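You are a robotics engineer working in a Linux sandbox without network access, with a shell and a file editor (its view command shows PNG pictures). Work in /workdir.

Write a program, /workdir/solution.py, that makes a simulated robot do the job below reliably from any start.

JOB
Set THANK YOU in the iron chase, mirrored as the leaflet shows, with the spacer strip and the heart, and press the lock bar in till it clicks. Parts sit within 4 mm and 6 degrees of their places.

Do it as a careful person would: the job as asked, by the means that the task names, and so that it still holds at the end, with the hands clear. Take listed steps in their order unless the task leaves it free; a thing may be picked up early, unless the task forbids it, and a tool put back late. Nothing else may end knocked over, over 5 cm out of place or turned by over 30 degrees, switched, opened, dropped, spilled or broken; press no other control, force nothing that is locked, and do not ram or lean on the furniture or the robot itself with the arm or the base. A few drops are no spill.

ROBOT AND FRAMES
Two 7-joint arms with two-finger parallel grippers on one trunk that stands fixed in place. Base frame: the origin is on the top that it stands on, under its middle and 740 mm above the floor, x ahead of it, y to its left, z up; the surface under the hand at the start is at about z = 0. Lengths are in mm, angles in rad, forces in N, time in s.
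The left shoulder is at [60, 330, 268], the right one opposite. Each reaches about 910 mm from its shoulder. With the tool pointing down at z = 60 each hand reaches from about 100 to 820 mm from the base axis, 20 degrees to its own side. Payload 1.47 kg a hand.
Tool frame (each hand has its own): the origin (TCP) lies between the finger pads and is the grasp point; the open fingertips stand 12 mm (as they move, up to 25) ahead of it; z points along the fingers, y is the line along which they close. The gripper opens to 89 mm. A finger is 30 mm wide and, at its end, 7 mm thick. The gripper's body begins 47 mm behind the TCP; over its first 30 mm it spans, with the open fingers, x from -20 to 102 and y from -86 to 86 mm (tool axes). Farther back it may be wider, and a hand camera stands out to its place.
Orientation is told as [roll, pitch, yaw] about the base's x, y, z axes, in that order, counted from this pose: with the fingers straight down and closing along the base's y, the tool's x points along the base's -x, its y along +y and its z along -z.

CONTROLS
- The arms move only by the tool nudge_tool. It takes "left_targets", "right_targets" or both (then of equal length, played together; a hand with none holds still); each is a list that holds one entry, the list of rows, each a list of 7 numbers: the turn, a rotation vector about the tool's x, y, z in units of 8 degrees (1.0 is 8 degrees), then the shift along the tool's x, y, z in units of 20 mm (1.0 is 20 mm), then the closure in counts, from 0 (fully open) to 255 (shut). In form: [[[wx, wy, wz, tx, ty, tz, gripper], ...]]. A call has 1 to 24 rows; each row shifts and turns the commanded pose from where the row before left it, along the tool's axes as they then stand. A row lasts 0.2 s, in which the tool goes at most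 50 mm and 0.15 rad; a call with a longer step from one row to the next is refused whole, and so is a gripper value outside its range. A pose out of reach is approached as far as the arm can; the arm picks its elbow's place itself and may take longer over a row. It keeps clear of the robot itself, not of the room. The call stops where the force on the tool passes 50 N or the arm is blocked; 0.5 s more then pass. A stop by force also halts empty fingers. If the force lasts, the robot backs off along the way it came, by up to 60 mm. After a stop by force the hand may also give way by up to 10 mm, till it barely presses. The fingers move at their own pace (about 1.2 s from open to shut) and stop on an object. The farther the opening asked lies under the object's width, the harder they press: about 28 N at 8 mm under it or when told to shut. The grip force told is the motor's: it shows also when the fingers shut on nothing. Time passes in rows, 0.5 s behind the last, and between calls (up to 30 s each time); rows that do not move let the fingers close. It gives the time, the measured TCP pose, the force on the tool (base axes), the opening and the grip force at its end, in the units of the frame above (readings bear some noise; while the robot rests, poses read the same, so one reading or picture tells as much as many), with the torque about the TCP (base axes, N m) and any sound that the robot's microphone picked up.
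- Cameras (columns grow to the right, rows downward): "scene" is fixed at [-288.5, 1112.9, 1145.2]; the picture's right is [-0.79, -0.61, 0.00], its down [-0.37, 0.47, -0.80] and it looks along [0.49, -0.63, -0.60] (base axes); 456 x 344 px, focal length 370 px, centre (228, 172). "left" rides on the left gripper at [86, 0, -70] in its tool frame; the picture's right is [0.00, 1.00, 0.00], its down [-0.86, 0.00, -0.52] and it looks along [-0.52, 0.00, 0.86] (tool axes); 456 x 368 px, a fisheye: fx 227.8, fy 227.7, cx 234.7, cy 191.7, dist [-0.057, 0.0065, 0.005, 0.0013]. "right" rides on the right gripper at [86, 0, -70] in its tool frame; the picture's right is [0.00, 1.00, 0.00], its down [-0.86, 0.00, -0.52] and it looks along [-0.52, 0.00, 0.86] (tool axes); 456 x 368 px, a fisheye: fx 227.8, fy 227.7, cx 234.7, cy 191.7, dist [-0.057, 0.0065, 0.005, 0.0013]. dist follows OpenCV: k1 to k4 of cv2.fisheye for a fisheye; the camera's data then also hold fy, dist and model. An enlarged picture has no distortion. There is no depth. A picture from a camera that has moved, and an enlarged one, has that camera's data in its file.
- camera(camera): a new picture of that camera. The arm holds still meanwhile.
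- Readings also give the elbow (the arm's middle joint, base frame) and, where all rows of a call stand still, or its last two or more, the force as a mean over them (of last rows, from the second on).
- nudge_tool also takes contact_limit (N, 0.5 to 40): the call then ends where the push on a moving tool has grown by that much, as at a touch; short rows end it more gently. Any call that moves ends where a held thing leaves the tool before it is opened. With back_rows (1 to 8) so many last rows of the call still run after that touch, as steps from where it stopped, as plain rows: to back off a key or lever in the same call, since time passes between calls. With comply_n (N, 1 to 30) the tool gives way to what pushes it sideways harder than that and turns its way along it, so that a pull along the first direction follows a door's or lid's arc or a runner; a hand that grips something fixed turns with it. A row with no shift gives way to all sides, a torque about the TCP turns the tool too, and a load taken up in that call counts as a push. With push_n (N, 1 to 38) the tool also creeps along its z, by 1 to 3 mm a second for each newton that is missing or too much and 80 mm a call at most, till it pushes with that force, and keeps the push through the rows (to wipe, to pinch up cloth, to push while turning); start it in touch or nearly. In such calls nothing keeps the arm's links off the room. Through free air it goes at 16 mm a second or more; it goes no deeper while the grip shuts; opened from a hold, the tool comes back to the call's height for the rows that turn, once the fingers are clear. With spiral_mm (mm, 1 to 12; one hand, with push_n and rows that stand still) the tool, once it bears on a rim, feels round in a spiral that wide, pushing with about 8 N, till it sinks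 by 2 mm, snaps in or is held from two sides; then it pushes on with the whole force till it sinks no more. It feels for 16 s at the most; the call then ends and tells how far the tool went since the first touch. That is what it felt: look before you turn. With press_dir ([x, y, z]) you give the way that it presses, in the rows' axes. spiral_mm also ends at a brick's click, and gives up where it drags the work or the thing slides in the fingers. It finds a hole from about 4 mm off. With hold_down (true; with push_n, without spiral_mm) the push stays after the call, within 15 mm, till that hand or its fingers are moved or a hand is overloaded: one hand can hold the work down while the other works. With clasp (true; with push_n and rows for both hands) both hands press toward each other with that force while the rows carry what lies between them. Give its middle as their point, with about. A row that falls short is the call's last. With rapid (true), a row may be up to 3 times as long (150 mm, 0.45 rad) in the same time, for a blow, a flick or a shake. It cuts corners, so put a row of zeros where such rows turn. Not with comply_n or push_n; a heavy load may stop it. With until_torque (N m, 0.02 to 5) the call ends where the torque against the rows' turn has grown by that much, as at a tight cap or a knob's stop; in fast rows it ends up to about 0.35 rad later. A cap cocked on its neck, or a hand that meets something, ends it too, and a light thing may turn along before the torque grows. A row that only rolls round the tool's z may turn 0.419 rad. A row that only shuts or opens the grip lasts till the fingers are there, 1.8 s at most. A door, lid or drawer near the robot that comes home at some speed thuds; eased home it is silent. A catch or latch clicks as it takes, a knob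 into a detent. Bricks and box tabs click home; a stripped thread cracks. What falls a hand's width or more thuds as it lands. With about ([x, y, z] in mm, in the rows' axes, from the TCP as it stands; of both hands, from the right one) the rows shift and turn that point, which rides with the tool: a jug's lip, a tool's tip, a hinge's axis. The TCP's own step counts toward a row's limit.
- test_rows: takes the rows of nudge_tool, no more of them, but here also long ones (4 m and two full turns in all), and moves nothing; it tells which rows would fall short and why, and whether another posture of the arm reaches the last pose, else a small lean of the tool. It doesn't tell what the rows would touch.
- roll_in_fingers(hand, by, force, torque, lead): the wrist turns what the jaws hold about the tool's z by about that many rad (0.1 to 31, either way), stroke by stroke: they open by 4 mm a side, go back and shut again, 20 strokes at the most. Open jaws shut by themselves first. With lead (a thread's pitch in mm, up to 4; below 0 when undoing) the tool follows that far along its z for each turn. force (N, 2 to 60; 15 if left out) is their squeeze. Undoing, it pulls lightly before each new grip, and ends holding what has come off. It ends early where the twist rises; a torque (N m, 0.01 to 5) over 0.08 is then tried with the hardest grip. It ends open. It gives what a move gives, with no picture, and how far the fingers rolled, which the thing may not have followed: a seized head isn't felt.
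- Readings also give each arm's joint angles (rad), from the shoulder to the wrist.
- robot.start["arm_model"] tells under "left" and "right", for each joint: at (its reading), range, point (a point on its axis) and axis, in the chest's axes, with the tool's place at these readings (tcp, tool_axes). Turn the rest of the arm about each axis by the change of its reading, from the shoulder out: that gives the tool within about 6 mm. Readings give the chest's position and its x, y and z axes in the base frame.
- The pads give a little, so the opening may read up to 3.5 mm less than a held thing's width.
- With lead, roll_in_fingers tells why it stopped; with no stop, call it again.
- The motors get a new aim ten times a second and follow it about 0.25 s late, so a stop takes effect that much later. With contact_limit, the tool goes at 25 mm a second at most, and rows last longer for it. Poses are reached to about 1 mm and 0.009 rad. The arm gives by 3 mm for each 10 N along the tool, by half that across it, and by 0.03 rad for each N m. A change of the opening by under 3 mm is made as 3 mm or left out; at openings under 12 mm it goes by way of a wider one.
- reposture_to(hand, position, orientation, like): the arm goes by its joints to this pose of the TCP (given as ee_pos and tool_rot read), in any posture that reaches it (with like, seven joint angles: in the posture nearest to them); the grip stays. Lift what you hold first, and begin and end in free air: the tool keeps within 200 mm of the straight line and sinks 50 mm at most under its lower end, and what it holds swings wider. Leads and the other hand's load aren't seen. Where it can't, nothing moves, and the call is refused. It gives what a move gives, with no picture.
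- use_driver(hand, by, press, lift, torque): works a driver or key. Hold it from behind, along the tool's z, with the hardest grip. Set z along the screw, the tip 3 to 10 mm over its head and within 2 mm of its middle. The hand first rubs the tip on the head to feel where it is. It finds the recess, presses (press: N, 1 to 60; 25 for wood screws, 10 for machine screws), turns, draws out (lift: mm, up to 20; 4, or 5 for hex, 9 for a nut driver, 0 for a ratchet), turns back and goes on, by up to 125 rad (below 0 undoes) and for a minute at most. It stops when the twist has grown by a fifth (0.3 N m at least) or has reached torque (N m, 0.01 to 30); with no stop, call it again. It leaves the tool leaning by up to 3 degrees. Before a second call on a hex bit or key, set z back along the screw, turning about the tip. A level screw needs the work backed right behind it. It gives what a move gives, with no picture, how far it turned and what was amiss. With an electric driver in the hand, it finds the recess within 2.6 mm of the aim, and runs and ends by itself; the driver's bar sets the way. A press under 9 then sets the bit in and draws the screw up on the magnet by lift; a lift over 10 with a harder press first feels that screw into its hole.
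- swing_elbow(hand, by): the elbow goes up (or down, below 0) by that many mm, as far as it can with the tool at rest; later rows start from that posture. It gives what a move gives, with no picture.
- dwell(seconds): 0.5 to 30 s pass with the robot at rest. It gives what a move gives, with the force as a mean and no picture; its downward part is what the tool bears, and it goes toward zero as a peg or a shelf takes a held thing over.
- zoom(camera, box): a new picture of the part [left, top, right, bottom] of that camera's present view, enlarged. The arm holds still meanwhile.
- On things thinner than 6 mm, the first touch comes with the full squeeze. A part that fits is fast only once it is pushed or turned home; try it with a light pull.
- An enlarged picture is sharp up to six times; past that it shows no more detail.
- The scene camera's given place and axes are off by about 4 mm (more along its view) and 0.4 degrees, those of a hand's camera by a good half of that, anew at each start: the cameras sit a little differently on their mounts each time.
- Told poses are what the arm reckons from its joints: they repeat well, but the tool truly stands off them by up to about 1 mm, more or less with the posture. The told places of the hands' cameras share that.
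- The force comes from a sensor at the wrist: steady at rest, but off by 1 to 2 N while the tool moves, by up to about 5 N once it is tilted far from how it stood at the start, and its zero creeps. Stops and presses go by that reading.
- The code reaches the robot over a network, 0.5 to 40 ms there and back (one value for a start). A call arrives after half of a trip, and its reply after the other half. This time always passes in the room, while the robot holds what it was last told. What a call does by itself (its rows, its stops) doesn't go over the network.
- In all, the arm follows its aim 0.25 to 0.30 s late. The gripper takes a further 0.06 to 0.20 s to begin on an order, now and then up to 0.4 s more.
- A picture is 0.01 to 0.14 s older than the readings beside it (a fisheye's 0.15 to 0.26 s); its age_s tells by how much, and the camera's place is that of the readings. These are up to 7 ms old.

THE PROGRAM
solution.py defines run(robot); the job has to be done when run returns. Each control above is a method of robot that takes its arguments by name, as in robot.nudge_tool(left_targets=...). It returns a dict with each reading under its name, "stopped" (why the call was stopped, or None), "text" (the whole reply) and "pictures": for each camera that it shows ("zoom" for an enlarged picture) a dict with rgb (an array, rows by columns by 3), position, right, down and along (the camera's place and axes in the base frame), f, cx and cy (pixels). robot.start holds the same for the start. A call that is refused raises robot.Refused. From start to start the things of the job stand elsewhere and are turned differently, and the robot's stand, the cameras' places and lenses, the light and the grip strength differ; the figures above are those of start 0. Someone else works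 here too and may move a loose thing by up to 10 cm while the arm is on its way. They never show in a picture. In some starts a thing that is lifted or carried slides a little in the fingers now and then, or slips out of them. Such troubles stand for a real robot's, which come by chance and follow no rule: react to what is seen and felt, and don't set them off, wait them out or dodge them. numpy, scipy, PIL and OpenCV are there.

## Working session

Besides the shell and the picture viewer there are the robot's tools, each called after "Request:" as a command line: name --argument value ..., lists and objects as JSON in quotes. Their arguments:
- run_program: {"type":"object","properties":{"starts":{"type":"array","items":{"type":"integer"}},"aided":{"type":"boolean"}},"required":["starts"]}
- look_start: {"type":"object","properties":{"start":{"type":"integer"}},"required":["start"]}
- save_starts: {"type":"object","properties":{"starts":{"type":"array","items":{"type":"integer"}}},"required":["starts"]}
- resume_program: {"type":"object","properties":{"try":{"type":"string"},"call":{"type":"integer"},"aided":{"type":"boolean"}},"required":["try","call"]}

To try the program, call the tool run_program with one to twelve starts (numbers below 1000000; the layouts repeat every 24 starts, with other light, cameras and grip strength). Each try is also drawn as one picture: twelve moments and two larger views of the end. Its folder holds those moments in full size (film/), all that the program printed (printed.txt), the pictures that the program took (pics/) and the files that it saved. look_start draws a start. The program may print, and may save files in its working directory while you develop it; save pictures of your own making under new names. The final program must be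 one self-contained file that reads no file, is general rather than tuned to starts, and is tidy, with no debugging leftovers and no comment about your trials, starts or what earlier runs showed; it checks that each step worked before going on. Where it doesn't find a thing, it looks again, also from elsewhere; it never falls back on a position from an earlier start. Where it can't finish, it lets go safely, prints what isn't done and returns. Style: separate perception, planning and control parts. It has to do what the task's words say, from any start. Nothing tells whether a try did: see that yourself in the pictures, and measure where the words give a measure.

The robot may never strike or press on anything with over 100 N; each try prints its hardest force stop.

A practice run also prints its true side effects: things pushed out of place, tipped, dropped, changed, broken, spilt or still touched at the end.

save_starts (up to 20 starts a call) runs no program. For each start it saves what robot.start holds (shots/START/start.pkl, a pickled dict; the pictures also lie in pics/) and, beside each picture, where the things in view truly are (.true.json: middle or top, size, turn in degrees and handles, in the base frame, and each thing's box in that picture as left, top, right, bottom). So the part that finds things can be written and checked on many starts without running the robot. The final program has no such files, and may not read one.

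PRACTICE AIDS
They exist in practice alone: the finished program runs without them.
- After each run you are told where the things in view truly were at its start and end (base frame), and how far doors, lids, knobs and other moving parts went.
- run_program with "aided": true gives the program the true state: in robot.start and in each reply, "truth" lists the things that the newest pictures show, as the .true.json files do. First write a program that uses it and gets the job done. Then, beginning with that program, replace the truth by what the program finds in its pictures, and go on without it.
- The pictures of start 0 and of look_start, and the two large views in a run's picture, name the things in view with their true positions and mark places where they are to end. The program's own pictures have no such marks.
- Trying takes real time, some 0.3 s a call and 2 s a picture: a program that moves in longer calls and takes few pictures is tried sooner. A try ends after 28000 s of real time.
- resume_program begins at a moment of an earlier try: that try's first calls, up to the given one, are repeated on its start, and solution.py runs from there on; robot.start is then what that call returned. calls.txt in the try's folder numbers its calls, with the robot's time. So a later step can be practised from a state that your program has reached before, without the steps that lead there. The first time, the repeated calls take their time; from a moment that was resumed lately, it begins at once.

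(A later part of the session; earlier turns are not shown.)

```bash
cd /workdir && cat src/d_planning.py
```

```text
def gaps(frames, boxes, obstacles):
    """For each frame, how far the boxes that ride on it stay from the obstacles, at least."""
    moving = np.array(frames)[:, None] @ np.array([middle for middle, _ in boxes])
    fixed = np.array([middle for middle, _ in obstacles])
    a, b = (np.array([half for _, half in group]) for group in (boxes, obstacles))
    offset = fixed[:, :3, 3] - moving[:, :, None, :3, 3]
    result = np.linalg.norm(offset, axis=3) - np.linalg.norm(a, axis=1)[:, None]
    result -= np.linalg.norm(b, axis=1)
    i, j, k = np.nonzero(result < 30)
    first, second = moving[i, j, :3, :3].transpose(0, 2, 1), fixed[k, :3, :3].transpose(0, 2, 1)
    axes = unit(np.concatenate([first, second, np.cross(
        first[:, :, None], second[:, None]).reshape(-1, 9, 3) + 1e-6], 1)).transpose(0, 2, 1)
    result[i, j, k] = (abs(offset[i, j, k, None] @ axes) - a[j, None] @ abs(first @ axes)
                       - b[k, None] @ abs(second @ axes)).max((1, 2), initial=-np.inf)
    return result.min((1, 2))


class World:
    """Where things were seen last."""

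    def __init__(self, columns):
        self.columns = columns      # where the arms stand
        self.mat = None
        self.leaflet = None
        self.chase = None
        self.loose = {}             # poses in the base frame
        self.seated = {}            # how far each sticks out of its slot, to the left and the foot
        self.lost = {}              # near which point to look for a thing
        self.glimpsed = set()       # what has not been seen from close by yet

    def knows(self, shape):
        return self.chase is not None and CHASE not in self.lost if shape is CHASE \
            else shape in self.loose

    def lose(self, shape, point):
        self.loose.pop(shape, None)
        self.lost[shape] = point

    def contents(self, without=None):
        return [part for shape in self.seated if shape is not without
                for part in placed(slot_of(shape), shape.boxes)]

    def things(self, without=None):
        boxes = [part for shape, frame in self.loose.items() if shape is not without
                 for part in placed(frame, shape.boxes)]
        if self.chase is not None:
            boxes += placed(self.chase, chase_boxes() + self.contents(without))
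        return boxes

    def supports(self, shape, frame):
        """The planes on which a part with about this middle and heading may rest."""
        if self.chase is not None and all(abs(inverse(self.chase) @ frame)[:2, 3] < BED):
            return [self.chase @ pose(BED_Z * Z)]
        level = pose(frame[:3, 3] * (1, 1, 0), rotation(heading(frame) * Z))
        middle, half = self.mat
        if shape.relief:
            inside = min(half[:2] - abs(inverse(middle) @ level)[:2, 3])
            return [pose(MAT_TOP * Z)] * int(inside > -8) + [level] * int(inside < 8)
        steps = np.arange(-70, 71, 5)
        points = apply(inverse(middle) @ level, np.outer(steps, X))
        on_mat = steps[(abs(points[:, :2]) < half[:2]).all(1)]
        if len(on_mat) < 2:
            return [level]
        slope = MAT_TOP / (70 + abs(on_mat).min())
        tipped = level @ pose(70 * slope * Z, rotation(-slope * np.sign(on_mat.mean()) * Y))
        return [pose(MAT_TOP * Z)] * int(abs(on_mat).min() < 15) + [tipped] * (len(on_mat) < 18)

    def leaflet_boxes(self):
        """The room behind the leaflet's front, which leans back by about 35 degrees."""
        if not self.leaflet:
            return []
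        x, low, high = self.leaflet
        return placed(pose((x - 6, 0, 0), rotation(0.6 * Y)),
                      [box((0, low - 25, -20), (150, high + 25, 340))])

    def robot_boxes(self, point):
        """The robot's mast, and its round columns as they face the point."""
        mast = [box((-110, -46, 0), (46, 46, 105)), box((-150, -18, 0), (18, 18, 600))]
        return mast + [part for at in self.columns for part in placed(
            pose((*at, 0), rotation(np.arctan2(*(point[:2] - at)[::-1]) * Z)),
            [box((-64, -45, 0), (64, 45, 14)), box((-50, -42, 0), (50, 42, 330))])]

    def obstacles(self, near, without=None):
        return ([TABLE] + ([self.mat] if self.mat else [])
                + self.leaflet_boxes() + self.robot_boxes(near) + self.things(without))

    def take_in(self, sightings):
        """Keeps the best sighting of each part that lies where a part can lie."""
        taken = {}
        for shape, fit in sorted(sightings, key=lambda sighting: -sighting[1].score):
            others = [part for other, frame in taken.items() if other is not CHASE
                      for part in placed(frame, other.boxes)]
            if (shape not in taken and shape not in self.seated and -12 < fit.frame[2, 3] < 70
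                    and all(gaps([fit.frame], shape.boxes, [other])[0] > -7
                            for other in others + self.leaflet_boxes())):
                taken[shape] = fit.frame
        for shape, frame in taken.items():
            known = self.chase if shape is CHASE else self.loose.get(shape)
            if self.lost.pop(shape, None) is None and known is not None:
                change = inverse(known) @ nearest_twin(shape, frame, known)
                if (np.linalg.norm((frame - known)[:2, 3]) < 12
                        and distance(change, np.eye(4))[1] < 0.2):
                    continue
            self.glimpsed.add(shape)
            if shape is CHASE:
                self.chase = frame
            else:
                self.loose[shape] = frame


@dataclass
class Transfer:
    """One hand takes a part and brings it to a goal: a pose on the mat, or None for its slot."""
    side: str
    frame: np.ndarray       # the part's pose
    grasp: np.ndarray       # the tool's pose in the part's frame
    opening: float          # of the fingers on their way down
    cost: float
    goal: np.ndarray = None


STANDOFF = 55.0             # how far over a grasp the hand stands to look
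HOVER = 36.0                # how far over its slot a part is held to look
GRIP_DEPTH = {SPACER: 11.0, LOCK_BAR: 7.0}
PAD = np.array([(x, 0, -z) for x in np.arange(-13, 14, 2.0) for z in np.arange(1.5, 26, 2.0)])
MEETING = np.array([370.0, 0.0, 200.0])     # where the hands pass a strip
PASSING_OFFSET = 32.0
PRESS_LIMIT = 45.0          # N


def grip_width(shape, grasp):
    return 2 * shape.half @ abs(grasp[:3, 1])


def standoff(frame, grasp):
    return frame @ pose(STANDOFF * upper_axis(frame)) @ grasp


def next_up(up):
    """The side that a toppled block is to have on top after a quarter turn."""
    return X if up[2] else Z


def grasps(shape, up, across, depths, leans, offsets):
    """Grasps from the side `up` that close along `across`: a list of (grasp, cost).

    A depth is that of the fingers' lowest corner; an offset runs along the tool's x.
    """
    tip = fingertip(2 * shape.half @ abs(across))
    found = []
    for sign, depth, lean, offset in product((1, -1), depths, leans, offsets):
        upright = np.c_[np.cross(up, sign * across), sign * across, -up]
        axes, slant = upright @ rotation(lean * Y), abs(np.sin(lean))
        end = up * (shape.half @ abs(up) - depth + 6 * slant) + offset * upright[:, 0]
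        touching = apply(pose(end, axes), PAD)
        touching = touching[(abs(touching) < shape.half - 0.5).all(1)]
        if len(touching) > 14:
            cost = 25 / len(touching) + 0.05 * abs(touching.mean(0) @ upright[:, 0]) + 3 * slant
            found.append((pose(end - tip * axes[:, 2], axes), cost))
    return found


class Planner:
    """Chooses hands, grasps, places and ways.  It moves nothing."""

    def __init__(self, world, models):
        self.world, self.models = world, models
        self.failures = {side: [] for side in models}      # tool poses that came to nothing

    def reach_costs(self, side, *stages):
        """What it costs to take the tool through its poses of the stages, one after the other."""
        costs, last = self.models[side].postures(*stages)[1], np.array(stages[-1])
        for tool in self.failures[side]:
            costs += 8 * ((np.linalg.norm(last[:, :3, 3] - tool[:3, 3], axis=1) < 25)
                          & (abs(last[:, :3, :3] - tool[:3, :3]).max((1, 2)) < 0.15))
        return costs

    def entry(self, shape):
        """Where a part goes down, counted from its slot, so as to miss its neighbours."""
        before, above = neighbours(shape)
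        x, y = {SPACER: (-3.5, -16.0), LOCK_BAR: (0.0, -3.5)}.get(shape, (-4.0, -3.0))
        for other in before[-1:]:
            x += self.world.seated[other][0]
        for line in above[-1:]:
            y += min(self.world.seated[other][1] for other in line)
        return np.array([x, y, 0.0])

    def release_heights(self, shape, tools, reserve=0.0):
        """How high over its slot a part has to be let go, held so, for the fingers to be clear."""
        obstacles = chase_boxes() + self.world.contents(shape)
        fingers = finger_boxes(shape.size[1] + 3)
        spots = [self.entry(shape)]
        if shape is not SPACER:
            spots += [0 * X, reserve * (X - Y)]
        heights = np.full(len(tools), np.inf)
        for height in np.arange(14.0, -0.1, -0.5):
            room = [gaps(pose(spot + height * Z) @ slot_of(shape) @ np.array(tools), fingers,
                         obstacles) for spot in spots]
            heights[np.min(room, 0) > 0.9] = height
        return heights

    def seating_grasps(self, shape):
        """For each hand, the grasps with which it can put the part in its slot, cheapest first."""
        offsets = (-24, -12, 0, 12, 24) if shape in STRIPS else (-12, -8, -5, -2, 0, 2, 5, 8, 12)
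        options = grasps(shape, Z, Y, [GRIP_DEPTH.get(shape, 8.0)], (0, 0.3, -0.3, 0.55, -0.55),
                         offsets)
        tools, costs = np.array([tool for tool, _ in options]), np.array([c for _, c in options])
        heights = self.release_heights(shape, tools, reserve=2.0)
        costs += 0.4 * (heights - heights.min()) if heights.min() < np.inf else np.inf
        slot = self.world.chase @ pose(self.entry(shape)) @ slot_of(shape)
        low = np.array([slot @ pose(min(h, 14) * Z) @ tool for h, tool in zip(heights, tools)])
        obstacles = self.world.obstacles(slot[:3, 3], shape)
        costs[gaps(low, hand_boxes(shape.size[1] + 3), obstacles) < 0.3] = np.inf
        options = {}
        for side in self.models:
            total = costs + self.reach_costs(side, slot @ pose(HOVER * Z) @ tools, low)
            options[side] = [(tools[k], total[k]) for k in np.argsort(total) if total[k] < np.inf]
        return options

    def holding_costs(self, side, shape, frames, tools):
        """What it costs to take (or leave) a part at each pose with each grasp, and how wide the
        fingers may stand there."""
        low = np.array(frames) @ np.array(tools)
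        costs = self.reach_costs(side, [standoff(*pair) for pair in zip(frames, tools)], low)
        openings = np.zeros(len(low))
        obstacles = self.world.obstacles(low[:, :3, 3].mean(0), shape)
        widths = np.round([grip_width(shape, tool) for tool in tools], 1)
        for width, spare in product(set(widths), (14.0, 7.0)):
            rows = np.flatnonzero((widths == width) & (costs < np.inf) & (openings == 0))
            if len(rows):
                boxes = hand_boxes(width + spare) + finger_boxes(width)
                openings[rows[gaps(low[rows], boxes, obstacles) > 1.2]] = width + spare
        return np.where(openings > 0, costs + (openings < widths + 10), np.inf), openings

    def pickups(self, side, shape, frame, options):
        """The transfers that begin with one of these grasps, as far as they are possible."""
        if not options:
            return []
        costs, openings = self.holding_costs(side, shape, [frame] * len(options),
                                             [tool for tool, _ in options])
        return [Transfer(side, frame, tool, opening, cost + more)
                for (tool, cost), more, opening in zip(options, costs, openings) if more < np.inf]

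    def free_places(self, shape, up, count=2):
        """Poses on the mat with the side `up` on top, near both hands and away from other things."""
        middle, half = self.world.mat
        spots = sorted(product(range(250, 480, 25), range(-300, 301, 25)),
                       key=lambda spot: np.hypot(2 * (spot[0] - 370), spot[1]))
        others, places = self.world.things(shape) + self.world.leaflet_boxes(), []
        for angle in np.arange(8) * np.pi / 4:
            frames = np.array([pose((*spot, MAT_TOP), rotation(angle * Z))
                               for spot in spots]) @ lying(shape, up)
            corners = (inverse(middle) @ frames @ np.c_[CORNERS * shape.half, np.ones(8)].T)[:, :2]
            frames = frames[(abs(corners).max(2) < half[:2] - 12).all(1)]
            places += list(frames[gaps(frames, shape.boxes, others) > 28][:3 * count:3])
        return places

    def putdowns(self, shape, pickups, goals):
        """Each pickup with each goal (pose, cost) at which that hand can leave the part."""
        transfers = []
        for side in self.models:
            pairs = list(product(sorted((one for one in pickups if one.side == side),
                                        key=lambda one: one.cost)[:12], goals))
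            if pairs:
                costs, _ = self.holding_costs(side, shape, [goal for _, (goal, _) in pairs],
                                              [one.grasp for one, _ in pairs])
                transfers += [replace(one, goal=goal, cost=one.cost + cost + more)
                              for (one, (goal, cost)), more in zip(pairs, costs) if more < np.inf]
        return transfers

    def resting_place(self, side, shape, grasp):
        """Where a hand can best leave the part that it holds, or None."""
        up = upper_axis(turn(np.pi * X) @ inverse(grasp))
        goals = self.staging_goals(shape, up, self.onward_grasps(shape, up))
        goals += [(place, 50.0) for place in self.free_places(shape, up)]
        found = self.putdowns(shape, [Transfer(side, None, grasp, 0.0, 0.0)], goals)
        return min(found, key=lambda one: one.cost).goal if found else None

    def onward_grasps(self, shape, up):
        """For each hand, the grasps that bring a part on from lying with that side up.

        With its face up it goes to its slot.  Else a strip is taken off its middle, for the other
        hand to take over, and a block by a leaning hand that can tip it upright.
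        """
        if up[2] == 1:
            return self.seating_grasps(shape)
        if shape in STRIPS:
            deepest = min(2 * shape.half @ abs(up) - 2.5, 12.0)
            options = grasps(shape, up, np.cross(up, X), [deepest], [0], [PASSING_OFFSET])
        else:
            options = grasps(shape, up, np.cross(up, next_up(up)), (26.0, 21.0, 16.0, 12.0, 8.0),
                             (0.6, -0.6, 0.97, -0.97), (-8, -4, 0, 4, 8, 14, -14, 20, -20))
            options = [(tool, cost) for tool, cost in sorted(options, key=lambda one: one[1])
                       if tool[:3, 2] @ next_up(up) < 0 and gaps(
                           [lying(shape, side) @ tool for side in (up, next_up(up))],
                           hand_boxes(grip_width(shape, tool) + 7), [TABLE]).min() > 2.5][:12]
        return {side: options for side in self.models}

    def staging_goals(self, shape, up, onward):
        """Free places from which the part can go on, each with what that will cost."""
        places = self.free_places(shape, up)
        costs = np.full(len(places), np.inf)
        for side, options in onward.items():
            for tool, cost in options[:6] if places else []:
                costs = np.minimum(costs, cost + self.holding_costs(side, shape, places,
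                                                                    [tool] * len(places))[0])
        return [(place, 4 + cost) for place, cost in zip(places, costs) if cost < np.inf]

    def transfers(self, shape):
        """The ways to bring a loose part nearer to its slot, the best first."""
        frame = self.world.loose[shape]
        up = upper_axis(frame)
        onward = self.onward_grasps(shape, up)
        twins = [frame] + [frame @ turn(np.pi * Z)] * int(shape.reversible and up[2] == 1)
        found = [one for side in self.models for twin in twins
                 for one in self.pickups(side, shape, twin, onward[side])]
        if shape.relief and up[2] < 1:
            found = self.putdowns(shape, found,
                                  [(place, -4.0) for place in self.free_places(shape, next_up(up))])
        if min((one.cost for one in found), default=np.inf) > 6:
            offsets = (-55, -40, -20, 0, 20, 40, 55) if shape in STRIPS else (-14, -7, 0, 7, 14)
            options = [option for across in np.eye(3)
                       if across @ up == 0 and 2 * shape.half @ across < 60
                       for option in grasps(shape, up, across, (12.0, 7.0, 4.5),
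                                            (0, 0.35, -0.35, 0.7), offsets)]
            pickups = [one for side in self.models
                       for one in self.pickups(side, shape, frame, options)]
            found += self.putdowns(shape, pickups, self.staging_goals(shape, up, onward))
        return sorted(found, key=lambda one: one.cost)

    def meeting(self, shape, side, grasp):
        """Where a hand offers the strip that it holds, and the other hand's grasp on it.

        The hands lean 45 degrees apart, with their cameras toward opposite ends of the strip.
        """
        face = Z if abs(grasp[2, 1]) > 0.7 else grasp[:3, 1].round()
        taking = min((tool for tool, _ in grasps(shape, face, np.cross(face, X), [12.0], [0],
                                                 [PASSING_OFFSET])),
                     key=lambda tool: tool[:3, 0] @ grasp[:3, 0])
        giver, taker = sorted(self.models.values(), key=lambda model: model is not self.models[side])
        sign = np.sign(giver.base[1])
        along, down = sign * np.sign(face @ grasp[:3, 1]) * X, unit(np.array([0, -sign, -1.0]))
        offers = np.array([pose(MEETING, rotation(angle * Z)) @ pose(
            PASSING_OFFSET * along - 8 * down, np.c_[along, np.cross(down, along), down])
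            for angle in (0, 0.3, -0.3, 0.6, -0.6)])
        takes = offers @ inverse(grasp) @ taking
        costs = giver.postures(offers)[1] + taker.postures(takes @ pose(-150 * Z), takes)[1]
        return offers[np.argmin(costs)], taking

    def pokes(self, y, height, yaws, sides):
        """Tool poses that put the shut fingertips at that height over the middle line of the bed,
        turned by one of the yaws against the chase: a list of (side, pose), the best first."""
        leans = (0.0, 0.3, -0.3, 0.55, -0.55)
        tools = np.array([self.world.chase @ pose((0, y, BED_Z + height), rotation(lean * Y))
                          @ tool_pose(fingertip(0) * Z, yaw) for yaw in yaws for lean in leans])
        costs = 5 * np.abs(leans * len(yaws))
        costs[gaps(tools, hand_boxes(0)[6:], self.world.obstacles(tools[0, :3, 3])) < 5] = np.inf
        return self.ranked(sides, costs, tools, pose(STANDOFF * Z) @ tools, tools)

    def ranked(self, sides, costs, tools, *stages):
        """The tool poses as (side, pose) by what they cost with the stages, the cheapest first."""
        found = [(cost + 0.3 * rank, side, tool) for rank, side in enumerate(sides)
                 for cost, tool in zip(costs + self.reach_costs(side, *stages), tools)]
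        return [(side, tool) for cost, side, tool in sorted(found, key=lambda one: one[0])
                if cost < np.inf]

    def viewpoints(self, target, eyes, sides):
        """Tool poses that put a camera at one of the eyes with the target in plain sight:
        a list of (side, pose), the best first."""
        tools = [pose(eye, tool[:3, :3]) @ pose(-CAMERA_IN_TOOL[:3, 3]) for eye in eyes
                 for tool in (tool_pose((0, 0, 0), yaw, pitch) for pitch in (0, 0.25)
                              for yaw in np.arange(8) * np.pi / 4)]
        sight = unit(np.array([apply(inverse(tool), target) for tool in tools])
                     - CAMERA_IN_TOOL[:3, 3])
        costs = 4 * np.linalg.norm(sight - (-0.3, 0, 0.95), axis=1)
        costs[(costs > 2.4) | (gaps(tools, hand_boxes(FULLY_OPEN),
                                    self.world.obstacles(target)) < 15)] = np.inf
        return self.ranked(sides, costs, tools, tools)

    def in_the_way(self, carried):
        """What a moving hand has to stay clear of."""
        return grown([TABLE], 36) + self.world.leaflet_boxes() + self.world.things(carried)

    def joint_ways(self, side, start, end, boxes, carried):
        """Series of postures from one posture to another, bowed out to be clear; the best first."""
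        model, ways = self.models[side], []
        obstacles = self.in_the_way(carried) + [box((620, -1200, 0), (1200, 1200, 500))]
        pieces = int(abs(end - start)[:6].max() / 0.8) + 1
        t = np.linspace(0, 1, 4 * pieces + 1)[1:, None]
        for swing, lift, stretch in product((0, 0.5, -0.5), (0, 0.3, -0.3), (0, 0.4, 0.8)):
            bow = np.array([swing, lift, 0, -stretch, 0, 0, 0]) * (pieces > 1)
            way = start + t * (end - start) + np.sin(np.pi * t) * bow
            tools = model.tools(way)
            if ((abs(way - model.middle) < model.half_range).all()
                    and gaps(tools, boxes, obstacles).min() > 20):
                crowding = np.clip(25 - model.clearance(way), 0, None).mean()
                ways.append((crowding + 3 * abs(bow).sum(), way[3::4]))
        return [way for _, way in sorted(ways, key=lambda one: one[0])]

    def route(self, side, start, start_joints, end, end_joints, boxes, carried):
        """Waypoints round the arm's column, as low as is clear for the boxes on the tool."""
        model = self.models[side]
        (r0, a0), (r1, a1) = model.polar(start[:3, 3]), model.polar(end[:3, 3])
        yaws = [np.arctan2(-frame[0, 1], frame[1, 1]) for frame in (start, end)]
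        spin = a1 - a0 - model.sense * (end_joints[6] - start_joints[6])
        spin += wrap(yaws[1] - yaws[0] - spin)
        tilts = [rotation_vector(rotation(-yaw * Z) @ frame[:3, :3] @ TOOL_DOWN)
                 for yaw, frame in zip(yaws, (start, end))]
        farthest = max(start[0, 3], end[0, 3], 380)
        count = int(max(np.linalg.norm(end[:3, 3] - start[:3, 3]) / 30, abs(spin) / 0.12)) + 2
        way = []
        for t in np.linspace(0, 1, count):
            x, y = model.base + (r0 + t * (r1 - r0)) * rotation((a0 + t * (a1 - a0)) * Z)[:2, 0]
            way.append(pose((min(x, farthest), y, start[2, 3] + t * (end[2, 3] - start[2, 3])),
                            rotation((yaws[0] + t * spin) * Z)
                            @ rotation(tilts[0] + t * (tilts[1] - tilts[0])) @ TOOL_DOWN))
        for height in (0, 80, 95, 110, 130, 160, 200, 260, 330):
            lifted = [raised(frame, height) for frame in way]
            if gaps(lifted, boxes, self.in_the_way(carried)).min() > 8:
                break
        return lifted + [end]
```

```bash
cd /workdir && cat src/f_job.py
```

```text
# =============================================================================
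# The job
# =============================================================================

class Job:
    def __init__(self, robot):
        self.hands = {side: Hand(robot, side) for side in ("left", "right")}
        self.cameras = {side: Camera(robot, hand) for side, hand in self.hands.items()}
        models = {side: hand.model for side, hand in self.hands.items()}
        self.world = World([model.base for model in models.values()])
        self.planner = Planner(self.world, models)
        self.active = self.hands["left"]

    # ------------------------------------------------------------- getting about

    def other(self, hand):
        return self.hands["right" if hand.side == "left" else "left"]

    def sides(self):
        return [self.active.side, self.other(self.active).side]

    def check_load(self, hand):
        """Notes where a part fell, if it has left the fingers."""
        if hand.part and not hand.holds():
            shape, frame = hand.part, hand.part_pose()
            hand.part = hand.grasp = None
            self.world.lose(shape, frame[:3, 3])
            raise Trouble(f"the {shape.name} slipped out")

    def change_posture(self, hand, target, joints):
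        """Goes by the joints to a pose over the target, and to a posture like the one given."""
        hand.follow([raised(hand.aim, 140)])
        self.check_load(hand)
        for level in np.linspace(target[2, 3], 140, 3):
            (joints,), _ = hand.model.solve(raised(target, level)[None], [joints], 12)
        for rank in (0, 1, 3, 6):
            ways = self.planner.joint_ways(hand.side, hand.joints, joints, hand.boxes(), hand.part)
            for posture in ways[rank % len(ways)] if ways else []:
                arrived = hand.reposture(posture)
                self.check_load(hand)
                if not arrived:
                    break
            if abs(hand.joints - joints).max() < 0.6:
                return

    def travel(self, hand, target, *then):
        """Brings the tool to the target, in a posture from which it can go on as given."""
        (joints,), (cost,) = hand.model.postures([target], *([later] for later in then))
        if cost == np.inf:
            raise Trouble("out of reach")
        for by_joints in (False, True):
            if by_joints:
                self.change_posture(hand, target, joints)
            if tuck_of(joints) == tuck_of(hand.joints):
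                way = self.planner.route(hand.side, hand.aim, hand.joints, target, joints,
                                         hand.boxes(), hand.part)
                arrived = hand.can_follow(way + list(then)) and hand.follow(way)
                self.check_load(hand)
                if arrived:
                    return
        self.planner.failures[hand.side].append([target, *then][-1])
        raise Trouble("the arm does not get there")

    def park(self, hand):
        sign = np.sign(hand.model.base[1])
        rest = tool_pose((200, sign * 790, 340), np.pi + sign * 1.27)
        if distance(hand.pose, rest)[0] > 30:
            hand.follow([raised(hand.aim, 140)])
            self.travel(hand, rest)

    def use(self, side):
        self.active = self.hands[side]
        self.park(self.other(self.active))
        return self.active

    def go_to_look(self, target, eyes):
        """Brings a camera to one of the eyes; gives that camera, or None."""
        for side, tool in self.planner.viewpoints(target, eyes, self.sides())[:3]:
            with suppress(Trouble):
                self.use(side).set_opening(FULLY_OPEN)
                self.travel(self.active, tool)
                return self.cameras[side]

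    # ------------------------------------------------------------- finding things

    def sightings(self, camera, top, thorough):
        world = self.world
        top = top.without(world.leaflet_boxes())
        return camera.find_parts(top, world.robot_boxes(top.eye), world.supports, thorough)

    def survey(self, thorough):
        """Looks the whole table over from above, each hand on its own side."""
        world, tops, sightings = self.world, [], []
        for side, span in product(self.hands, (165, 495)):
            hand, camera = self.use(side), self.cameras[side]
            y = np.sign(hand.model.base[1]) * span
            if span > 200 and not thorough and not tops[-1].green()[-3 if y < 0 else 2].any():
                continue
            hand.set_opening(FULLY_OPEN)
            self.travel(hand, tool_pose((400, y, 470), np.pi, 0.12) @ pose(-CAMERA_IN_TOOL[:3, 3]))
            camera.calibrate()
            tops.append(camera.top_view((10, y - 270), (620, y + 270)))
            if not world.seated:
                world.mat = find_mat(tops)
                world.leaflet = world.mat and find_leaflet(tops, world.mat)
            sightings += self.sightings(camera, tops[-1], thorough)
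        world.take_in(sightings)

    def look_around(self, point, reach=170):
        """Looks at the table around a point; gives the parts found there."""
        eyes = [(point[0] + dx, point[1] + dy, 310) for dx, dy in
                ((0, 0), (70, 0), (140, 0), (-70, 0), (70, 90), (70, -90))]
        camera = self.go_to_look(point * (1, 1, 0), eyes)
        if camera:
            top = camera.top_view(point[:2] - reach, point[:2] + reach)
            self.world.take_in(self.sightings(camera, top, True))

    def find(self, shape):
        """Makes sure that the world has a pose for the part."""
        world = self.world
        if shape in world.lost:
            self.look_around(world.lost[shape])
        if not world.knows(shape):
            self.survey(thorough=True)
        if not world.knows(shape):
            raise Trouble(f"the {shape.name} is nowhere to be seen")
        if shape in world.glimpsed:
            if shape is CHASE:
                self.look_at_chase()
            if shape is LOCK_BAR:
                self.find_bar_face()
            world.glimpsed.remove(shape)

    def inspect(self, camera, shape, guess):
        """Measures a loose part from where the hand stands."""
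        frame = camera.measure(shape, guess, self.world.supports, self.world.things(shape))
        if frame is None:
            self.world.lose(shape, guess[:3, 3])
            raise Trouble(f"the {shape.name} is not where it was")
        self.world.loose[shape] = frame

    def find_bar_face(self):
        """If the lock bar lies on a side, looks at one of the two sides that may be its face."""
        frame = self.world.loose[LOCK_BAR]
        middle, (along, _, face) = frame[:3, 3], frame[:3, :3].T
        if abs(face[2]) < 0.7:
            camera = self.go_to_look(middle, [middle + 175 * Z + 125 * sign * face + shift * along
                                              for sign in (1, -1) for shift in (0, 50, -50)])
            if camera is None:
                raise Trouble("no view of the lock bar")
            self.inspect(camera, LOCK_BAR, frame)

    def locate_chase(self, hand, rough=False):
        world = self.world
        frame = self.cameras[hand.side].measure_chase(
            world.chase, world.contents(), grown(placed(hand.pose, hand.load_boxes()), 1.5), rough)
        if frame is None:
            world.lose(CHASE, world.chase[:3, 3])
            raise Trouble("the chase is not where it was")
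        world.chase = frame

    def look_at_chase(self):
        middle = self.world.chase[:3, 3]
        camera = self.go_to_look(middle, [middle + (dx, dy, 220) for dx, dy in
                                          ((0, 0), (60, 0), (-60, 0), (0, 60), (0, -60), (120, 0))])
        if camera is None:
            raise Trouble("no view of the chase")
        self.locate_chase(camera.hand, rough=True)

    def check_grasp(self, hand):
        """Measures how the part sits in the fingers."""
        self.check_load(hand)
        grasp = self.cameras[hand.side].measure_held(hand.part, hand.grasp)
        if grasp is None:
            raise Trouble(f"the {hand.part.name} does not sit in the fingers as it should")
        hand.grasp = grasp

    # ------------------------------------------------------------- handling parts

    def approach(self, shape):
        """Brings a hand over the part and measures it from there; gives the transfer to make."""
        world = self.world
        for _ in range(4):
            options = self.planner.transfers(shape)
            if not options:
                world.lose(shape, world.loose[shape][:3, 3])
                raise Trouble(f"no way to take the {shape.name}")
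            plan = options[0]
            hand = self.use(plan.side)
            hand.set_opening(max(plan.opening, 50))
            self.travel(hand, standoff(plan.frame, plan.grasp), plan.frame @ plan.grasp)
            self.inspect(self.cameras[plan.side], shape, plan.frame)
            frame = world.loose[shape]
            shift, angle = distance(frame, plan.frame)
            still = self.planner.pickups(plan.side, shape, frame, [(plan.grasp, 0.0)])
            if still and shift < 12 and angle < 0.2:
                return replace(still[0], goal=plan.goal)
        raise Trouble(f"the {shape.name} does not stay in place")

    def pick(self, hand, shape, plan):
        tool, up = plan.frame @ plan.grasp, plan.frame[:3, :3] @ upper_axis(plan.frame)
        hand.set_opening(plan.opening)
        if not (hand.follow([pose(40 * up) @ tool, pose(24 * up) @ tool], 15)
                and hand.feel([tool], 5.0, 4.0) and hand.grip(shape, plan.grasp)):
            hand.part = hand.grasp = None
            hand.set_opening(plan.opening)
            hand.shift(STANDOFF * up)
            self.world.lose(shape, plan.frame[:3, 3])
            self.planner.failures[hand.side].append(tool)
            raise Trouble(f"the fingers missed the {shape.name}")
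        del self.world.loose[shape]
        hand.follow([pose(10 * up) @ hand.aim, pose(10 * up + 35 * Z) @ hand.aim], 12)
        self.check_load(hand)

    def put_down(self, hand, goal):
        """Sets the held part down on the mat, by feel."""
        shape = hand.part
        self.travel(hand, pose(45 * Z) @ goal @ hand.grasp, goal @ hand.grasp)
        with suppress(Trouble):
            self.check_grasp(hand)
        self.check_load(hand)
        hand.feel([pose(8 * Z) @ goal @ hand.grasp], 5.0, 5.0)
        self.check_load(hand)
        hand.feel([pose(-1.5 * Z) @ goal @ hand.grasp], 4.0, 1.5)
        self.check_load(hand)
        self.world.loose[shape] = hand.release(14)
        hand.shift(STANDOFF * Z)

    def stage(self, hand):
        """Sets the held part down where it can be taken up again."""
        goal = self.planner.resting_place(hand.side, hand.part, hand.grasp)
        if goal is None:
            raise Trouble(f"no place for the {hand.part.name}")
        self.put_down(hand, goal)

    def pass_over(self, giver):
        """The other hand takes the strip by the side that is to be up, and sets it down."""
        shape, taker = giver.part, self.other(giver)
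        offer, grasp = self.planner.meeting(shape, giver.side, giver.grasp)
        self.travel(giver, offer)
        self.check_grasp(giver)
        frame = giver.part_pose()
        taker.set_opening(grip_width(shape, grasp) + 30)
        self.travel(taker, frame @ grasp @ pose(-150 * Z), frame @ grasp)
        taker.follow([frame @ grasp @ pose(-STANDOFF * Z)], 25)
        frame = self.cameras[taker.side].measure_offered(
            shape, frame, placed(giver.pose, grown(finger_boxes(giver.opening), 4.0)))
        taken = (frame is not None and taker.follow([frame @ grasp @ pose(-30 * Z)], 15)
                 and taker.feel([frame @ grasp], 5.0, 4.0) and taker.grip(shape, grasp))
        leaver = giver if taken else taker
        leaver.part = leaver.grasp = None
        leaver.set_opening(55)
        leaver.follow([leaver.aim @ pose(-150 * Z)], 25)
        self.use(self.other(leaver).side)
        if not taken:
            raise Trouble(f"the other hand missed the {shape.name}")
        self.stage(taker)

    def over_slot(self, hand, offset, dip=0.0):
        """The tool's pose with its part at an offset from the slot, the right end lower by `dip`."""
        return self.world.chase @ pose(offset) @ slot_of(hand.part) @ turn(dip * Y) @ hand.grasp

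    def offset(self, hand):
        """Where the held part is, counted from its slot."""
        return (inverse(self.world.chase @ slot_of(hand.part)) @ hand.part_pose())[:3, 3]

    def sink(self, hand, spot, height, dip=0.0):
        """Lowers the held part by feel; tells whether it got about as far down as asked."""
        if not hand.feel([self.over_slot(hand, (*spot[:2], height), dip)], 4.0, 2.0):
            self.check_load(hand)
            if self.offset(hand)[2] > height + 3:
                return False
            hand.shift(1.0 * Z)
        return True

    def slide(self, hand, axis, back):
        """Slides the held part along an axis of the chase till it touches, and then a little back."""
        direction = self.world.chase[:3, axis]
        hand.feel([pose((4.5 - self.offset(hand)[axis]) * direction) @ hand.aim], 4.0, 0.7)
        self.check_load(hand)
        hand.shift(-back * direction)

    def lower(self, hand, height):
        """Brings the held part down beside its neighbours, and up to them.

        A part with little room first rides just over the rim till it touches the far side of
        its gap; the spacer, which has rim at both ends, dips its right end for that.
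        """
        shape, spot = hand.part, self.planner.entry(hand.part)
        dip = 0.07 * (shape is SPACER)
        hand.follow([self.over_slot(hand, spot + 29 * Z, dip)], 10)
        if any(shape is line[-1] for line in LINES):
            axis = int(shape is LOCK_BAR)
            if not self.sink(hand, spot, RIM_HEIGHT + (0 if dip else 2), dip):
                return False
            self.slide(hand, axis, PLAY[axis] / 2)
            spot = self.offset(hand)
        if not self.sink(hand, spot, height):
            return False
        if shape.relief:
            self.slide(hand, 1, 0.5)
            self.slide(hand, 0, 0.3)
        return True

    def seat(self, hand):
        """Puts the held part in its slot, measuring both from just above it."""
        shape, entry = hand.part, self.planner.entry(hand.part)
        self.travel(hand, self.over_slot(hand, entry + HOVER * Z), self.over_slot(hand, entry + 8 * Z))
        for _ in range(4):
            self.check_grasp(hand)
            self.locate_chase(hand)
            height, = self.planner.release_heights(shape, [hand.grasp])
            if height == np.inf:
                raise Trouble(f"the {shape.name} has slid too far in the fingers")
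            if np.linalg.norm(self.offset(hand) - entry - HOVER * Z) < 8:
                if self.lower(hand, height + 0.3):
                    hand.release(4.5)
                    self.world.seated[shape] = np.zeros(2)
                    hand.shift(35 * self.world.chase[:3, 2], 10)
                    return
                hand.shift((HOVER - self.offset(hand)[2]) * self.world.chase[:3, 2], 10)
            hand.follow([self.over_slot(hand, entry + HOVER * Z)], 15)
        raise Trouble(f"the {shape.name} does not go in")

    def touch_down(self, y, height, yaws):
        """Sets shut fingertips on what lies at about that height on the bed's middle line."""
        for side, tool in self.planner.pokes(y, height, yaws, self.sides())[:3]:
            with suppress(Trouble):
                hand = self.use(side)
                hand.set_opening(0)
                self.travel(hand, pose(45 * Z) @ tool, tool)
                hand.feel([pose(14 * Z) @ tool], 4.0, 5.0)
                hand.feel([pose(-6 * Z) @ tool], 3.0, 1.5)
                return hand
        raise Trouble("the fingertips do not reach into the chase")

    def push_spacer(self):
        """Pushes the spacer, and with it the first line, up to the head.

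        The fingers' flat narrow sides do it just over the floor, where they cannot tip it.
        """
        way = 6 - self.planner.entry(SPACER)[1]
        y = slot_of(SPACER)[1, 3] - SPACER.half[1] - FINGER_HALF_WIDTH - way
        hand = self.touch_down(y, 0.0, (np.pi / 2, -np.pi / 2))
        _, ahead, up = self.world.chase[:3, :3].T
        hand.shift(1.5 * up)
        if hand.feel([pose((way - 4) * ahead) @ hand.aim], 4.0, 2.0):
            hand.feel([pose(9 * ahead) @ hand.aim], 4.0, 0.7)
        hand.shift(-4 * ahead)
        hand.shift(STANDOFF * up, 12)

    def press_bar(self):
        """Presses the lock bar down till it clicks."""
        world = self.world
        y = slot_of(LOCK_BAR)[1, 3] + world.seated[LOCK_BAR][1]
        for _ in range(3):
            clicks = sum(hand.clicks for hand in self.hands.values())
            hand = self.touch_down(y, LOCK_BAR.size[2], (0, np.pi))
            up = world.chase[:3, 2]
            clicked = (sum(hand.clicks for hand in self.hands.values()) > clicks
                       or hand.press(-up, PRESS_LIMIT))
            hand.shift(STANDOFF * up, 10)
            self.check_seat(LOCK_BAR)
            if clicked:
                return
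        raise Trouble("the lock bar does not click")

    def check_seat(self, shape):
        """Measures where the part has come to lie; if that isn't its slot, it counts as loose."""
        world, hand = self.world, self.active
        hand.set_opening(FULLY_OPEN)
        if shape in STRIPS:
            self.locate_chase(hand)
        del world.seated[shape]
        self.inspect(self.cameras[hand.side], shape, world.chase @ slot_of(shape))
        frame = inverse(world.chase @ slot_of(shape)) @ world.loose[shape]
        shift, angle = distance(frame, np.eye(4))
        if shift > 7 or abs(frame[2, 3]) > 3 or angle > 0.14 or frame[2, 2] < np.cos(0.07):
            raise Trouble(f"the {shape.name} lies {shift:.0f} mm and {angle:.2f} rad off its slot")
        del world.loose[shape]
        world.seated[shape] = np.minimum((shape.corners(frame).min(0) + shape.half)[:2], 0)

    def advance(self, shape):
        """Makes one transfer of the part toward its slot."""
        self.find(CHASE)
        self.find(shape)
        plan = self.approach(shape)
        hand = self.hands[plan.side]
        self.pick(hand, shape, plan)
        if plan.goal is not None:
            self.put_down(hand, plan.goal)
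        elif shape in STRIPS and upper_axis(plan.frame)[2] < 1:
            self.pass_over(hand)
        else:
            self.seat(hand)
            if shape is SPACER:
                self.push_spacer()
            self.check_seat(shape)

    def empty_hands(self):
        for hand in self.hands.values():
            for _ in range(2):
                with suppress(Trouble):
                    if hand.part:
                        self.stage(hand)

    def set_part(self, shape):
        for _ in range(10):
            try:
                self.advance(shape)
            except Trouble as trouble:
                print(f"Again: {trouble}.")
                self.empty_hands()
            if shape in self.world.seated:
                return
        raise Trouble(f"the {shape.name} is not set")

    def run(self):
        self.survey(thorough=False)
        for shape in STEPS:
            self.set_part(shape)
        self.press_bar()


def run(robot):
    job = Job(robot)
    try:
        job.run()
        print("THANK YOU is set and locked.")
    except Trouble as trouble:
        print(f"Not done: {trouble}.")
    for hand in job.hands.values():
        with suppress(Trouble):
            job.park(hand)
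```

```bash
cd /workdir && cat dev/hook.py dev/t17.py dev/t4.py dev/lg.sh dev/ed.py; ls runs | tail -8; ls shots | tr '\n' ' '
```

```text
# ---- DEV HOOK
import time as _time, pickle as _pickle
np.set_printoptions(precision=2, suppress=True, linewidth=200)
_S = dict(n=0, truth={}, t0=_time.time(), fits=[], calls=0)
def _short(n):
    n=n.replace('letter ','').replace(' block','').replace('iron ','').replace(' strip','')
    return n.upper() if len(n)==1 else n
def _show(F):
    return f"({F[0,3]:.1f},{F[1,3]:.1f},{F[2,3]:.1f} y{np.degrees(heading(F)):.1f} T{np.degrees(np.arccos(np.clip(F[2,2],-1,1))):.1f})"
def _rel(F):
    return f"[{F[0,3]:.2f} {F[1,3]:.2f} {F[2,3]:.2f} r{np.degrees(rotation_vector(F[:3,:3])).round(1)}]"
def _true(shape):
    t=_S['truth'].get(shape.name)
    return '' if not t else f"true({t['centre'][0]:.0f},{t['centre'][1]:.0f},{t['centre'][2]-shape.relief/2:.1f} y{t['yaw']:.0f} T{t['tilt']})"
import builtins as _bi
_LOG=open('log.txt','w')
def _log(*a): _bi.print(f"#{_S['n']} {_S.get('t',0):.0f}s", *a,file=_LOG,flush=True)
def print(*a):
    _log(*a)
    if not str(a[0]).startswith('Again'): _bi.print(*a)
class _Robot:
    def __init__(s, r): s.r=r; s.start=r.start; s.Refused=r.Refused
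    def __getattr__(s, name):
        def call(**k):
            try: o=getattr(s.r,name)(**k)
            except s.Refused as e:
                _S['n']+=1; _log('REFUSED',name,str(e)[:200]); raise
            _S['n']+=1; _S['calls']+=1; _S['t']=o.get('time_s',_S.get('t',0))
            for t in o.get('truth',[]) or []: _S['truth'][_short(t['name'])]=t
            extra=[l for l in o['text'].split('\n') if not l.split(':')[0].startswith(('time_s','left_','right_','chest','head')) and l.strip()]
            if name=='test_rows':
                if 'short' in o['text']: _log('  TEST',o['text'][:200])
            elif name!='zoom' and (o.get('stopped') or any(w in o['text'] for w in ('reach','heard'))): (lambda e:(e or not k.get('contact_limit')) and _log('  !',name[:6],e,o.get(('left' if 'left_targets' in k else 'right')+'_wrist_force')))(' '.join(e for e in extra if 'joints allow' not in e and 'changed by as much' not in e)[:260])
            return o
        return call
_zoom=Camera.zoom
def _z(s,p):
    v=_zoom(s,p); v.n=_S['n']; _S['fits'].append(('view',v.n,v.frame,v.focal,v.centre,s.hand.pose,s.hand.opening)); return v
Camera.zoom=_z
_fit=fit_shape
def fit_shape(views,shape,guess,*a,**k):
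    f=_fit(views,shape,guess,*a,**k); _S['last']=(f,views,k.get('boxes',())); return f
_best=best_fit
def best_fit(views,shape,guesses,reach,**k):
    f=_best(views,shape,guesses,reach,**k); _S['last']=(f,views,k.get('boxes',())); return f
_strip=fit_strip
def fit_strip(views,shape,guess,su,boxes=()):
    f=_strip(views,shape,guess,su,boxes); _S['last']=(f,views,boxes); return f
def _wrap(cls,name,before=None,after=None):
    f=getattr(cls,name)
    def g(s,*a,**k):
        if before: before(s,*a,**k)
        r=f(s,*a,**k)
        if after: after(r,s,*a,**k)
        return r
    setattr(cls,name,g)
def _keep(kind,shape,guess):
    f,views,boxes=_S['last']; _S['fits'].append((kind,[v.n for v in views],shape.name,f.frame,f.score,guess,boxes)); return f
_wrap(Camera,'calibrate',after=lambda r,s:_log('mount',s.hand.side,None if s.mount_error is None else _rel(s.mount_error)))
_wrap(Camera,'measure',after=lambda r,s,sh,g,su,b:(lambda f:_log('measure',sh.name,r is not None,f'{f.score:.2f}',_show(f.frame),_true(sh),'vs guess',_rel(inverse(g)@f.frame)))(_keep('measure',sh,g)))
_wrap(Camera,'measure_offered',after=lambda r,s,sh,g,b:(lambda f:_log('offered',sh.name,f'{f.score:.2f}',_rel(inverse(g)@f.frame)))(_keep('offered',sh,g)))
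_wrap(Camera,'measure_held',after=lambda r,s,sh,g:(lambda f:_log('held',sh.name,f'{f.score:.2f}',r is not None and _rel(g@inverse(r)),f'w{s.hand.opening}'))(_keep('held',sh,s.hand.pose@inverse(g))))
_wrap(Camera,'measure_chase',after=lambda r,s,g,c,b,ro:(lambda f:_log('chase',f'{f.score:.2f}',f.count,_show(f.frame),_true(CHASE),_rel(inverse(g)@f.frame)))(_keep('chase',CHASE,g)))
_wrap(World,'take_in',after=lambda r,s,x:_log('world',s.leaflet and np.round(s.leaflet),'chase',s.chase is not None and _show(s.chase),'missing',[b.name for b in [*BLOCKS.values(),*STRIPS] if b not in s.loose and b not in s.seated],'off',[(k.name,_show(F),_true(k)) for k,F in s.loose.items() if k.name in _S['truth'] and np.linalg.norm(F[:2,3]-_S['truth'][k.name]['centre'][:2])>8]))
_wrap(Job,'pick',before=lambda s,h,sh,p:_log('PICK',sh.name,h.side,f'cost {p.cost:.1f} open {p.opening} tuck {tuck_of(h.joints)}','grasp',p.grasp[:3,3].round(1),p.grasp[:3,0].round(2),'goal',p.goal is not None and _show(p.goal)))
_wrap(Hand,'reposture',after=lambda r,s,j:_log('reposture',s.side,r,tuck_of(j),s.pose[:3,3].round(),j.round(1),f'd{abs(j-s.joints).max():.2f}',s.model.clearance(j[None]).round()))
_wrap(Hand,'release',before=lambda s,sp:_log('release',s.part.name,_rel(inverse(slot_of(s.part))@inverse(_S['job'].world.chase)@s.pose@inverse(s.grasp)) if s.part in STEPS else '','F',s.force))
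def _off(j,h): return (j.offset(h).round(1),h.force.round(0)) if h.part else None
_wrap(Job,'sink',after=lambda r,s,h,sp,he,d=0:_log(' sink',r,f'to {he:.1f}',bool(h.reply['stopped']),_off(s,h)))
_feel=Hand.feel
def _f(s,w,*a,**k):
    r=_feel(s,w,*a,**k)
    if s.part in STEPS and _S.get('slide'): _log(' slide touch',not r,_off(_S['job'],s))
    return r
Hand.feel=_f
_wrap(Job,'slide',before=lambda s,*a:_S.update(slide=1),after=lambda r,s,*a:_S.update(slide=0))
_wrap(Hand,'press',after=lambda r,s,*a:_log('press',r,s.force))
_wrap(Job,'check_seat',after=lambda r,s,sh:_log('SEATED',sh.name,s.world.seated[sh].round(1)))
_NAMES={**BLOCKS,'spacer':SPACER,'lock bar':LOCK_BAR,'chase':CHASE}
def _save(job,shape):
    w=job.world; nm=lambda d:{k.name:v for k,v in d.items()}
    st=dict(call=_S['calls'],n=_S['n'],mat=w.mat,leaflet=w.leaflet,chase=w.chase,loose=nm(w.loose),seated=nm(w.seated),lost=nm(w.lost),glimpsed=[k.name for k in w.glimpsed],active=job.active.side,
        hands={k:(h.aim,h.closure,job.cameras[k].mount_error) for k,h in job.hands.items()},truth=_S['truth'],
        start={**{k:v for k,v in _S['start'].items() if k in('arm_model','chest position')},'pictures':{k:{**{a:b for a,b in v.items() if a!='rgb'},'shape':v['rgb'].shape} for k,v in _S['start']['pictures'].items()}})
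    if all(h.part is None for h in job.hands.values()):
        _S.setdefault('states',[]).append(st); _log('STATE',shape.name)
_wrap(Job,'advance',before=_save)
_run=run
RESUME=None
def run(robot):
    r=_Robot(robot)
    if RESUME:
        st=RESUME['start']
        r.start={**robot.start,**st,'pictures':{k:{**v,'rgb':np.zeros(v['shape'],np.uint8)} for k,v in st['pictures'].items()}}
        _S.update(n=RESUME['n'],calls=RESUME['call'],truth=RESUME['truth'])
    _S['start']=r.start
    init=Job.__init__
    def i2(s,r):
        init(s,r); _S['job']=s
        if RESUME:
            w=s.world; un=lambda d:{_NAMES[k]:v for k,v in d.items()}
            w.mat,w.leaflet,w.chase=RESUME['mat'],RESUME['leaflet'],RESUME['chase']
            w.loose,w.seated,w.lost=un(RESUME['loose']),un(RESUME['seated']),un(RESUME['lost'])
            w.glimpsed={_NAMES[k] for k in RESUME['glimpsed']}; s.active=s.hands[RESUME['active']]
            for k,h in s.hands.items(): h.aim,h.closure,s.cameras[k].mount_error=RESUME['hands'][k]
            sv,sp=s.survey,s.set_part
            s.survey=lambda thorough: thorough and sv(thorough)
            s.set_part=lambda sh: sh in w.seated or sp(sh)
    Job.__init__=i2
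    try: _run(r)
    finally:
        _pickle.dump(_S['fits'],open('fits.pkl','wb')); _pickle.dump(_S.get('states'),open('states.pkl','wb')); _log('real',round(_time.time()-_S['t0']),'cpu',round(_time.process_time()))
import os;os.environ['OMP_NUM_THREADS']='1';os.environ['OPENBLAS_NUM_THREADS']='1'
from lib import *
cv2.setNumThreads(1)
D=survey_logs()
def one(s):
  T=D[s][1];w=World([]);t=time.time()
  tops=[TopView(vs,(10,vs[0].eye[1]-270),(620,vs[0].eye[1]+270)) for vs in D[s][0]]
  w.mat=find_mat(tops);w.leaflet=find_leaflet(tops,w.mat);o={}
  for top in tops:
    for sh,f in find_strips(top.without(w.leaflet_boxes()),w.supports):
      at=[n[0] for n in('spacer','lock bar') if np.linalg.norm(f.frame[:2,3]-T[n]['centre'][:2])<12] or [str(f.frame[:2,3].round(-1))]
      k=sh.name[0]+'@'+at[0];o[k]=max(o.get(k,''),f"{f.score:.2f}/{f.count} b{blueness(sh,top.views,f.frame):.2f}")
  return f'{s} '+' | '.join(k+' '+v for k,v in sorted(o.items()))
from multiprocessing import Pool
print(*Pool(2).map(one,sorted(D)),sep='\n')
import os;os.environ['OMP_NUM_THREADS']='1';os.environ['OPENBLAS_NUM_THREADS']='1'
from lib import *
cv2.setNumThreads(1)
D=survey_logs()
def one(s):
  T=D[s][1];w=World([np.array([60,330.]),np.array([60,-330.])]);t=time.time()
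  tops=[TopView(vs,(10,vs[0].eye[1]-270),(620,vs[0].eye[1]+270)) for vs in D[s][0]]
  w.mat=find_mat(tops);w.leaflet=find_leaflet(tops,w.mat);r=[]
  for top in tops: r+=Camera.find_parts(None,top.without(w.leaflet_boxes()),w.robot_boxes(top.eye),w.supports,False)
  w.take_in(r);o=[];Z_=[]
  for n,sh in {**BLOCKS,'spacer':SPACER,'lock bar':LOCK_BAR,'chase':CHASE}.items():
    F=w.chase if sh is CHASE else w.loose.get(sh)
    if F is None: o.append(n+' MISSING');continue
    if n not in T: continue
    G=truepose(T[n],sh);d=(F-G)[:3,3];tl=np.degrees(np.arccos(abs(F[2,:3]).max()));tt=T[n]['tilt']%90;tt=min(tt,90-tt)
    a=np.degrees(wrap(heading(F)-heading(G)));a=(a+90)%180-90 if sh.reversible else a
    if np.linalg.norm(d)>5 or abs(tl-tt)>6 or abs(a)>5: o.append(f"{n} d{d.round()} a{a:.0f} T{tl:.0f}/{tt}")
  return f'{s} {time.time()-t:.0f}s '+' | '.join(o)
from multiprocessing import Pool
print(*Pool(2).map(one,sorted(D)),sep='\n')
#!/bin/bash
# lg.sh RUN [regex] : compact log
f=$(ls -d /workdir/runs/$1*|head -1); f=$( [ -f $f/log.txt ] && echo $f/log.txt || echo $f/printed.txt )
grep -v "REFUSED repost" $f | grep -E "${2:-.}" | sed -E 's/array\(//g; s/ +/ /g; s/\)\)/)/g' | awk '{k=$3 $4 $5; if(k==p && $3=="reposture"){n++; next} if(n) print "   (+" n " more)"; n=0; p=k; print}' | cut -c1-${3:-170}
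def sub(p,a,b,new):
    p='/workdir/'+p;s=open(p).read(); assert s.count(a)==1,(p,a,s.count(a)); i=s.index(a); j=s.index(b,i+1) if b else len(s)
    open(p,'w').write(s[:i]+new+s[j:])
def rep(p,a,b):
    p='/workdir/'+p;s=open(p).read(); assert s.count(a)==1,(p,a,s.count(a)); open(p,'w').write(s.replace(a,b))
A,B1,B2,C,D,E,F=['src/'+n+'.py' for n in('a_geometry','b1_fitting','b2_search','c_kinematics','d_planning','e_control','f_job')];H='dev/hook.py'
015_start0
016_start0
017_start1
017_start2
017_start3
017_start6
018_start13
018_start6
0 1 10 11 12 13 14 15 16 17 18 19 2 20 21 22 23 3 4 5 6 7 8 9 
```

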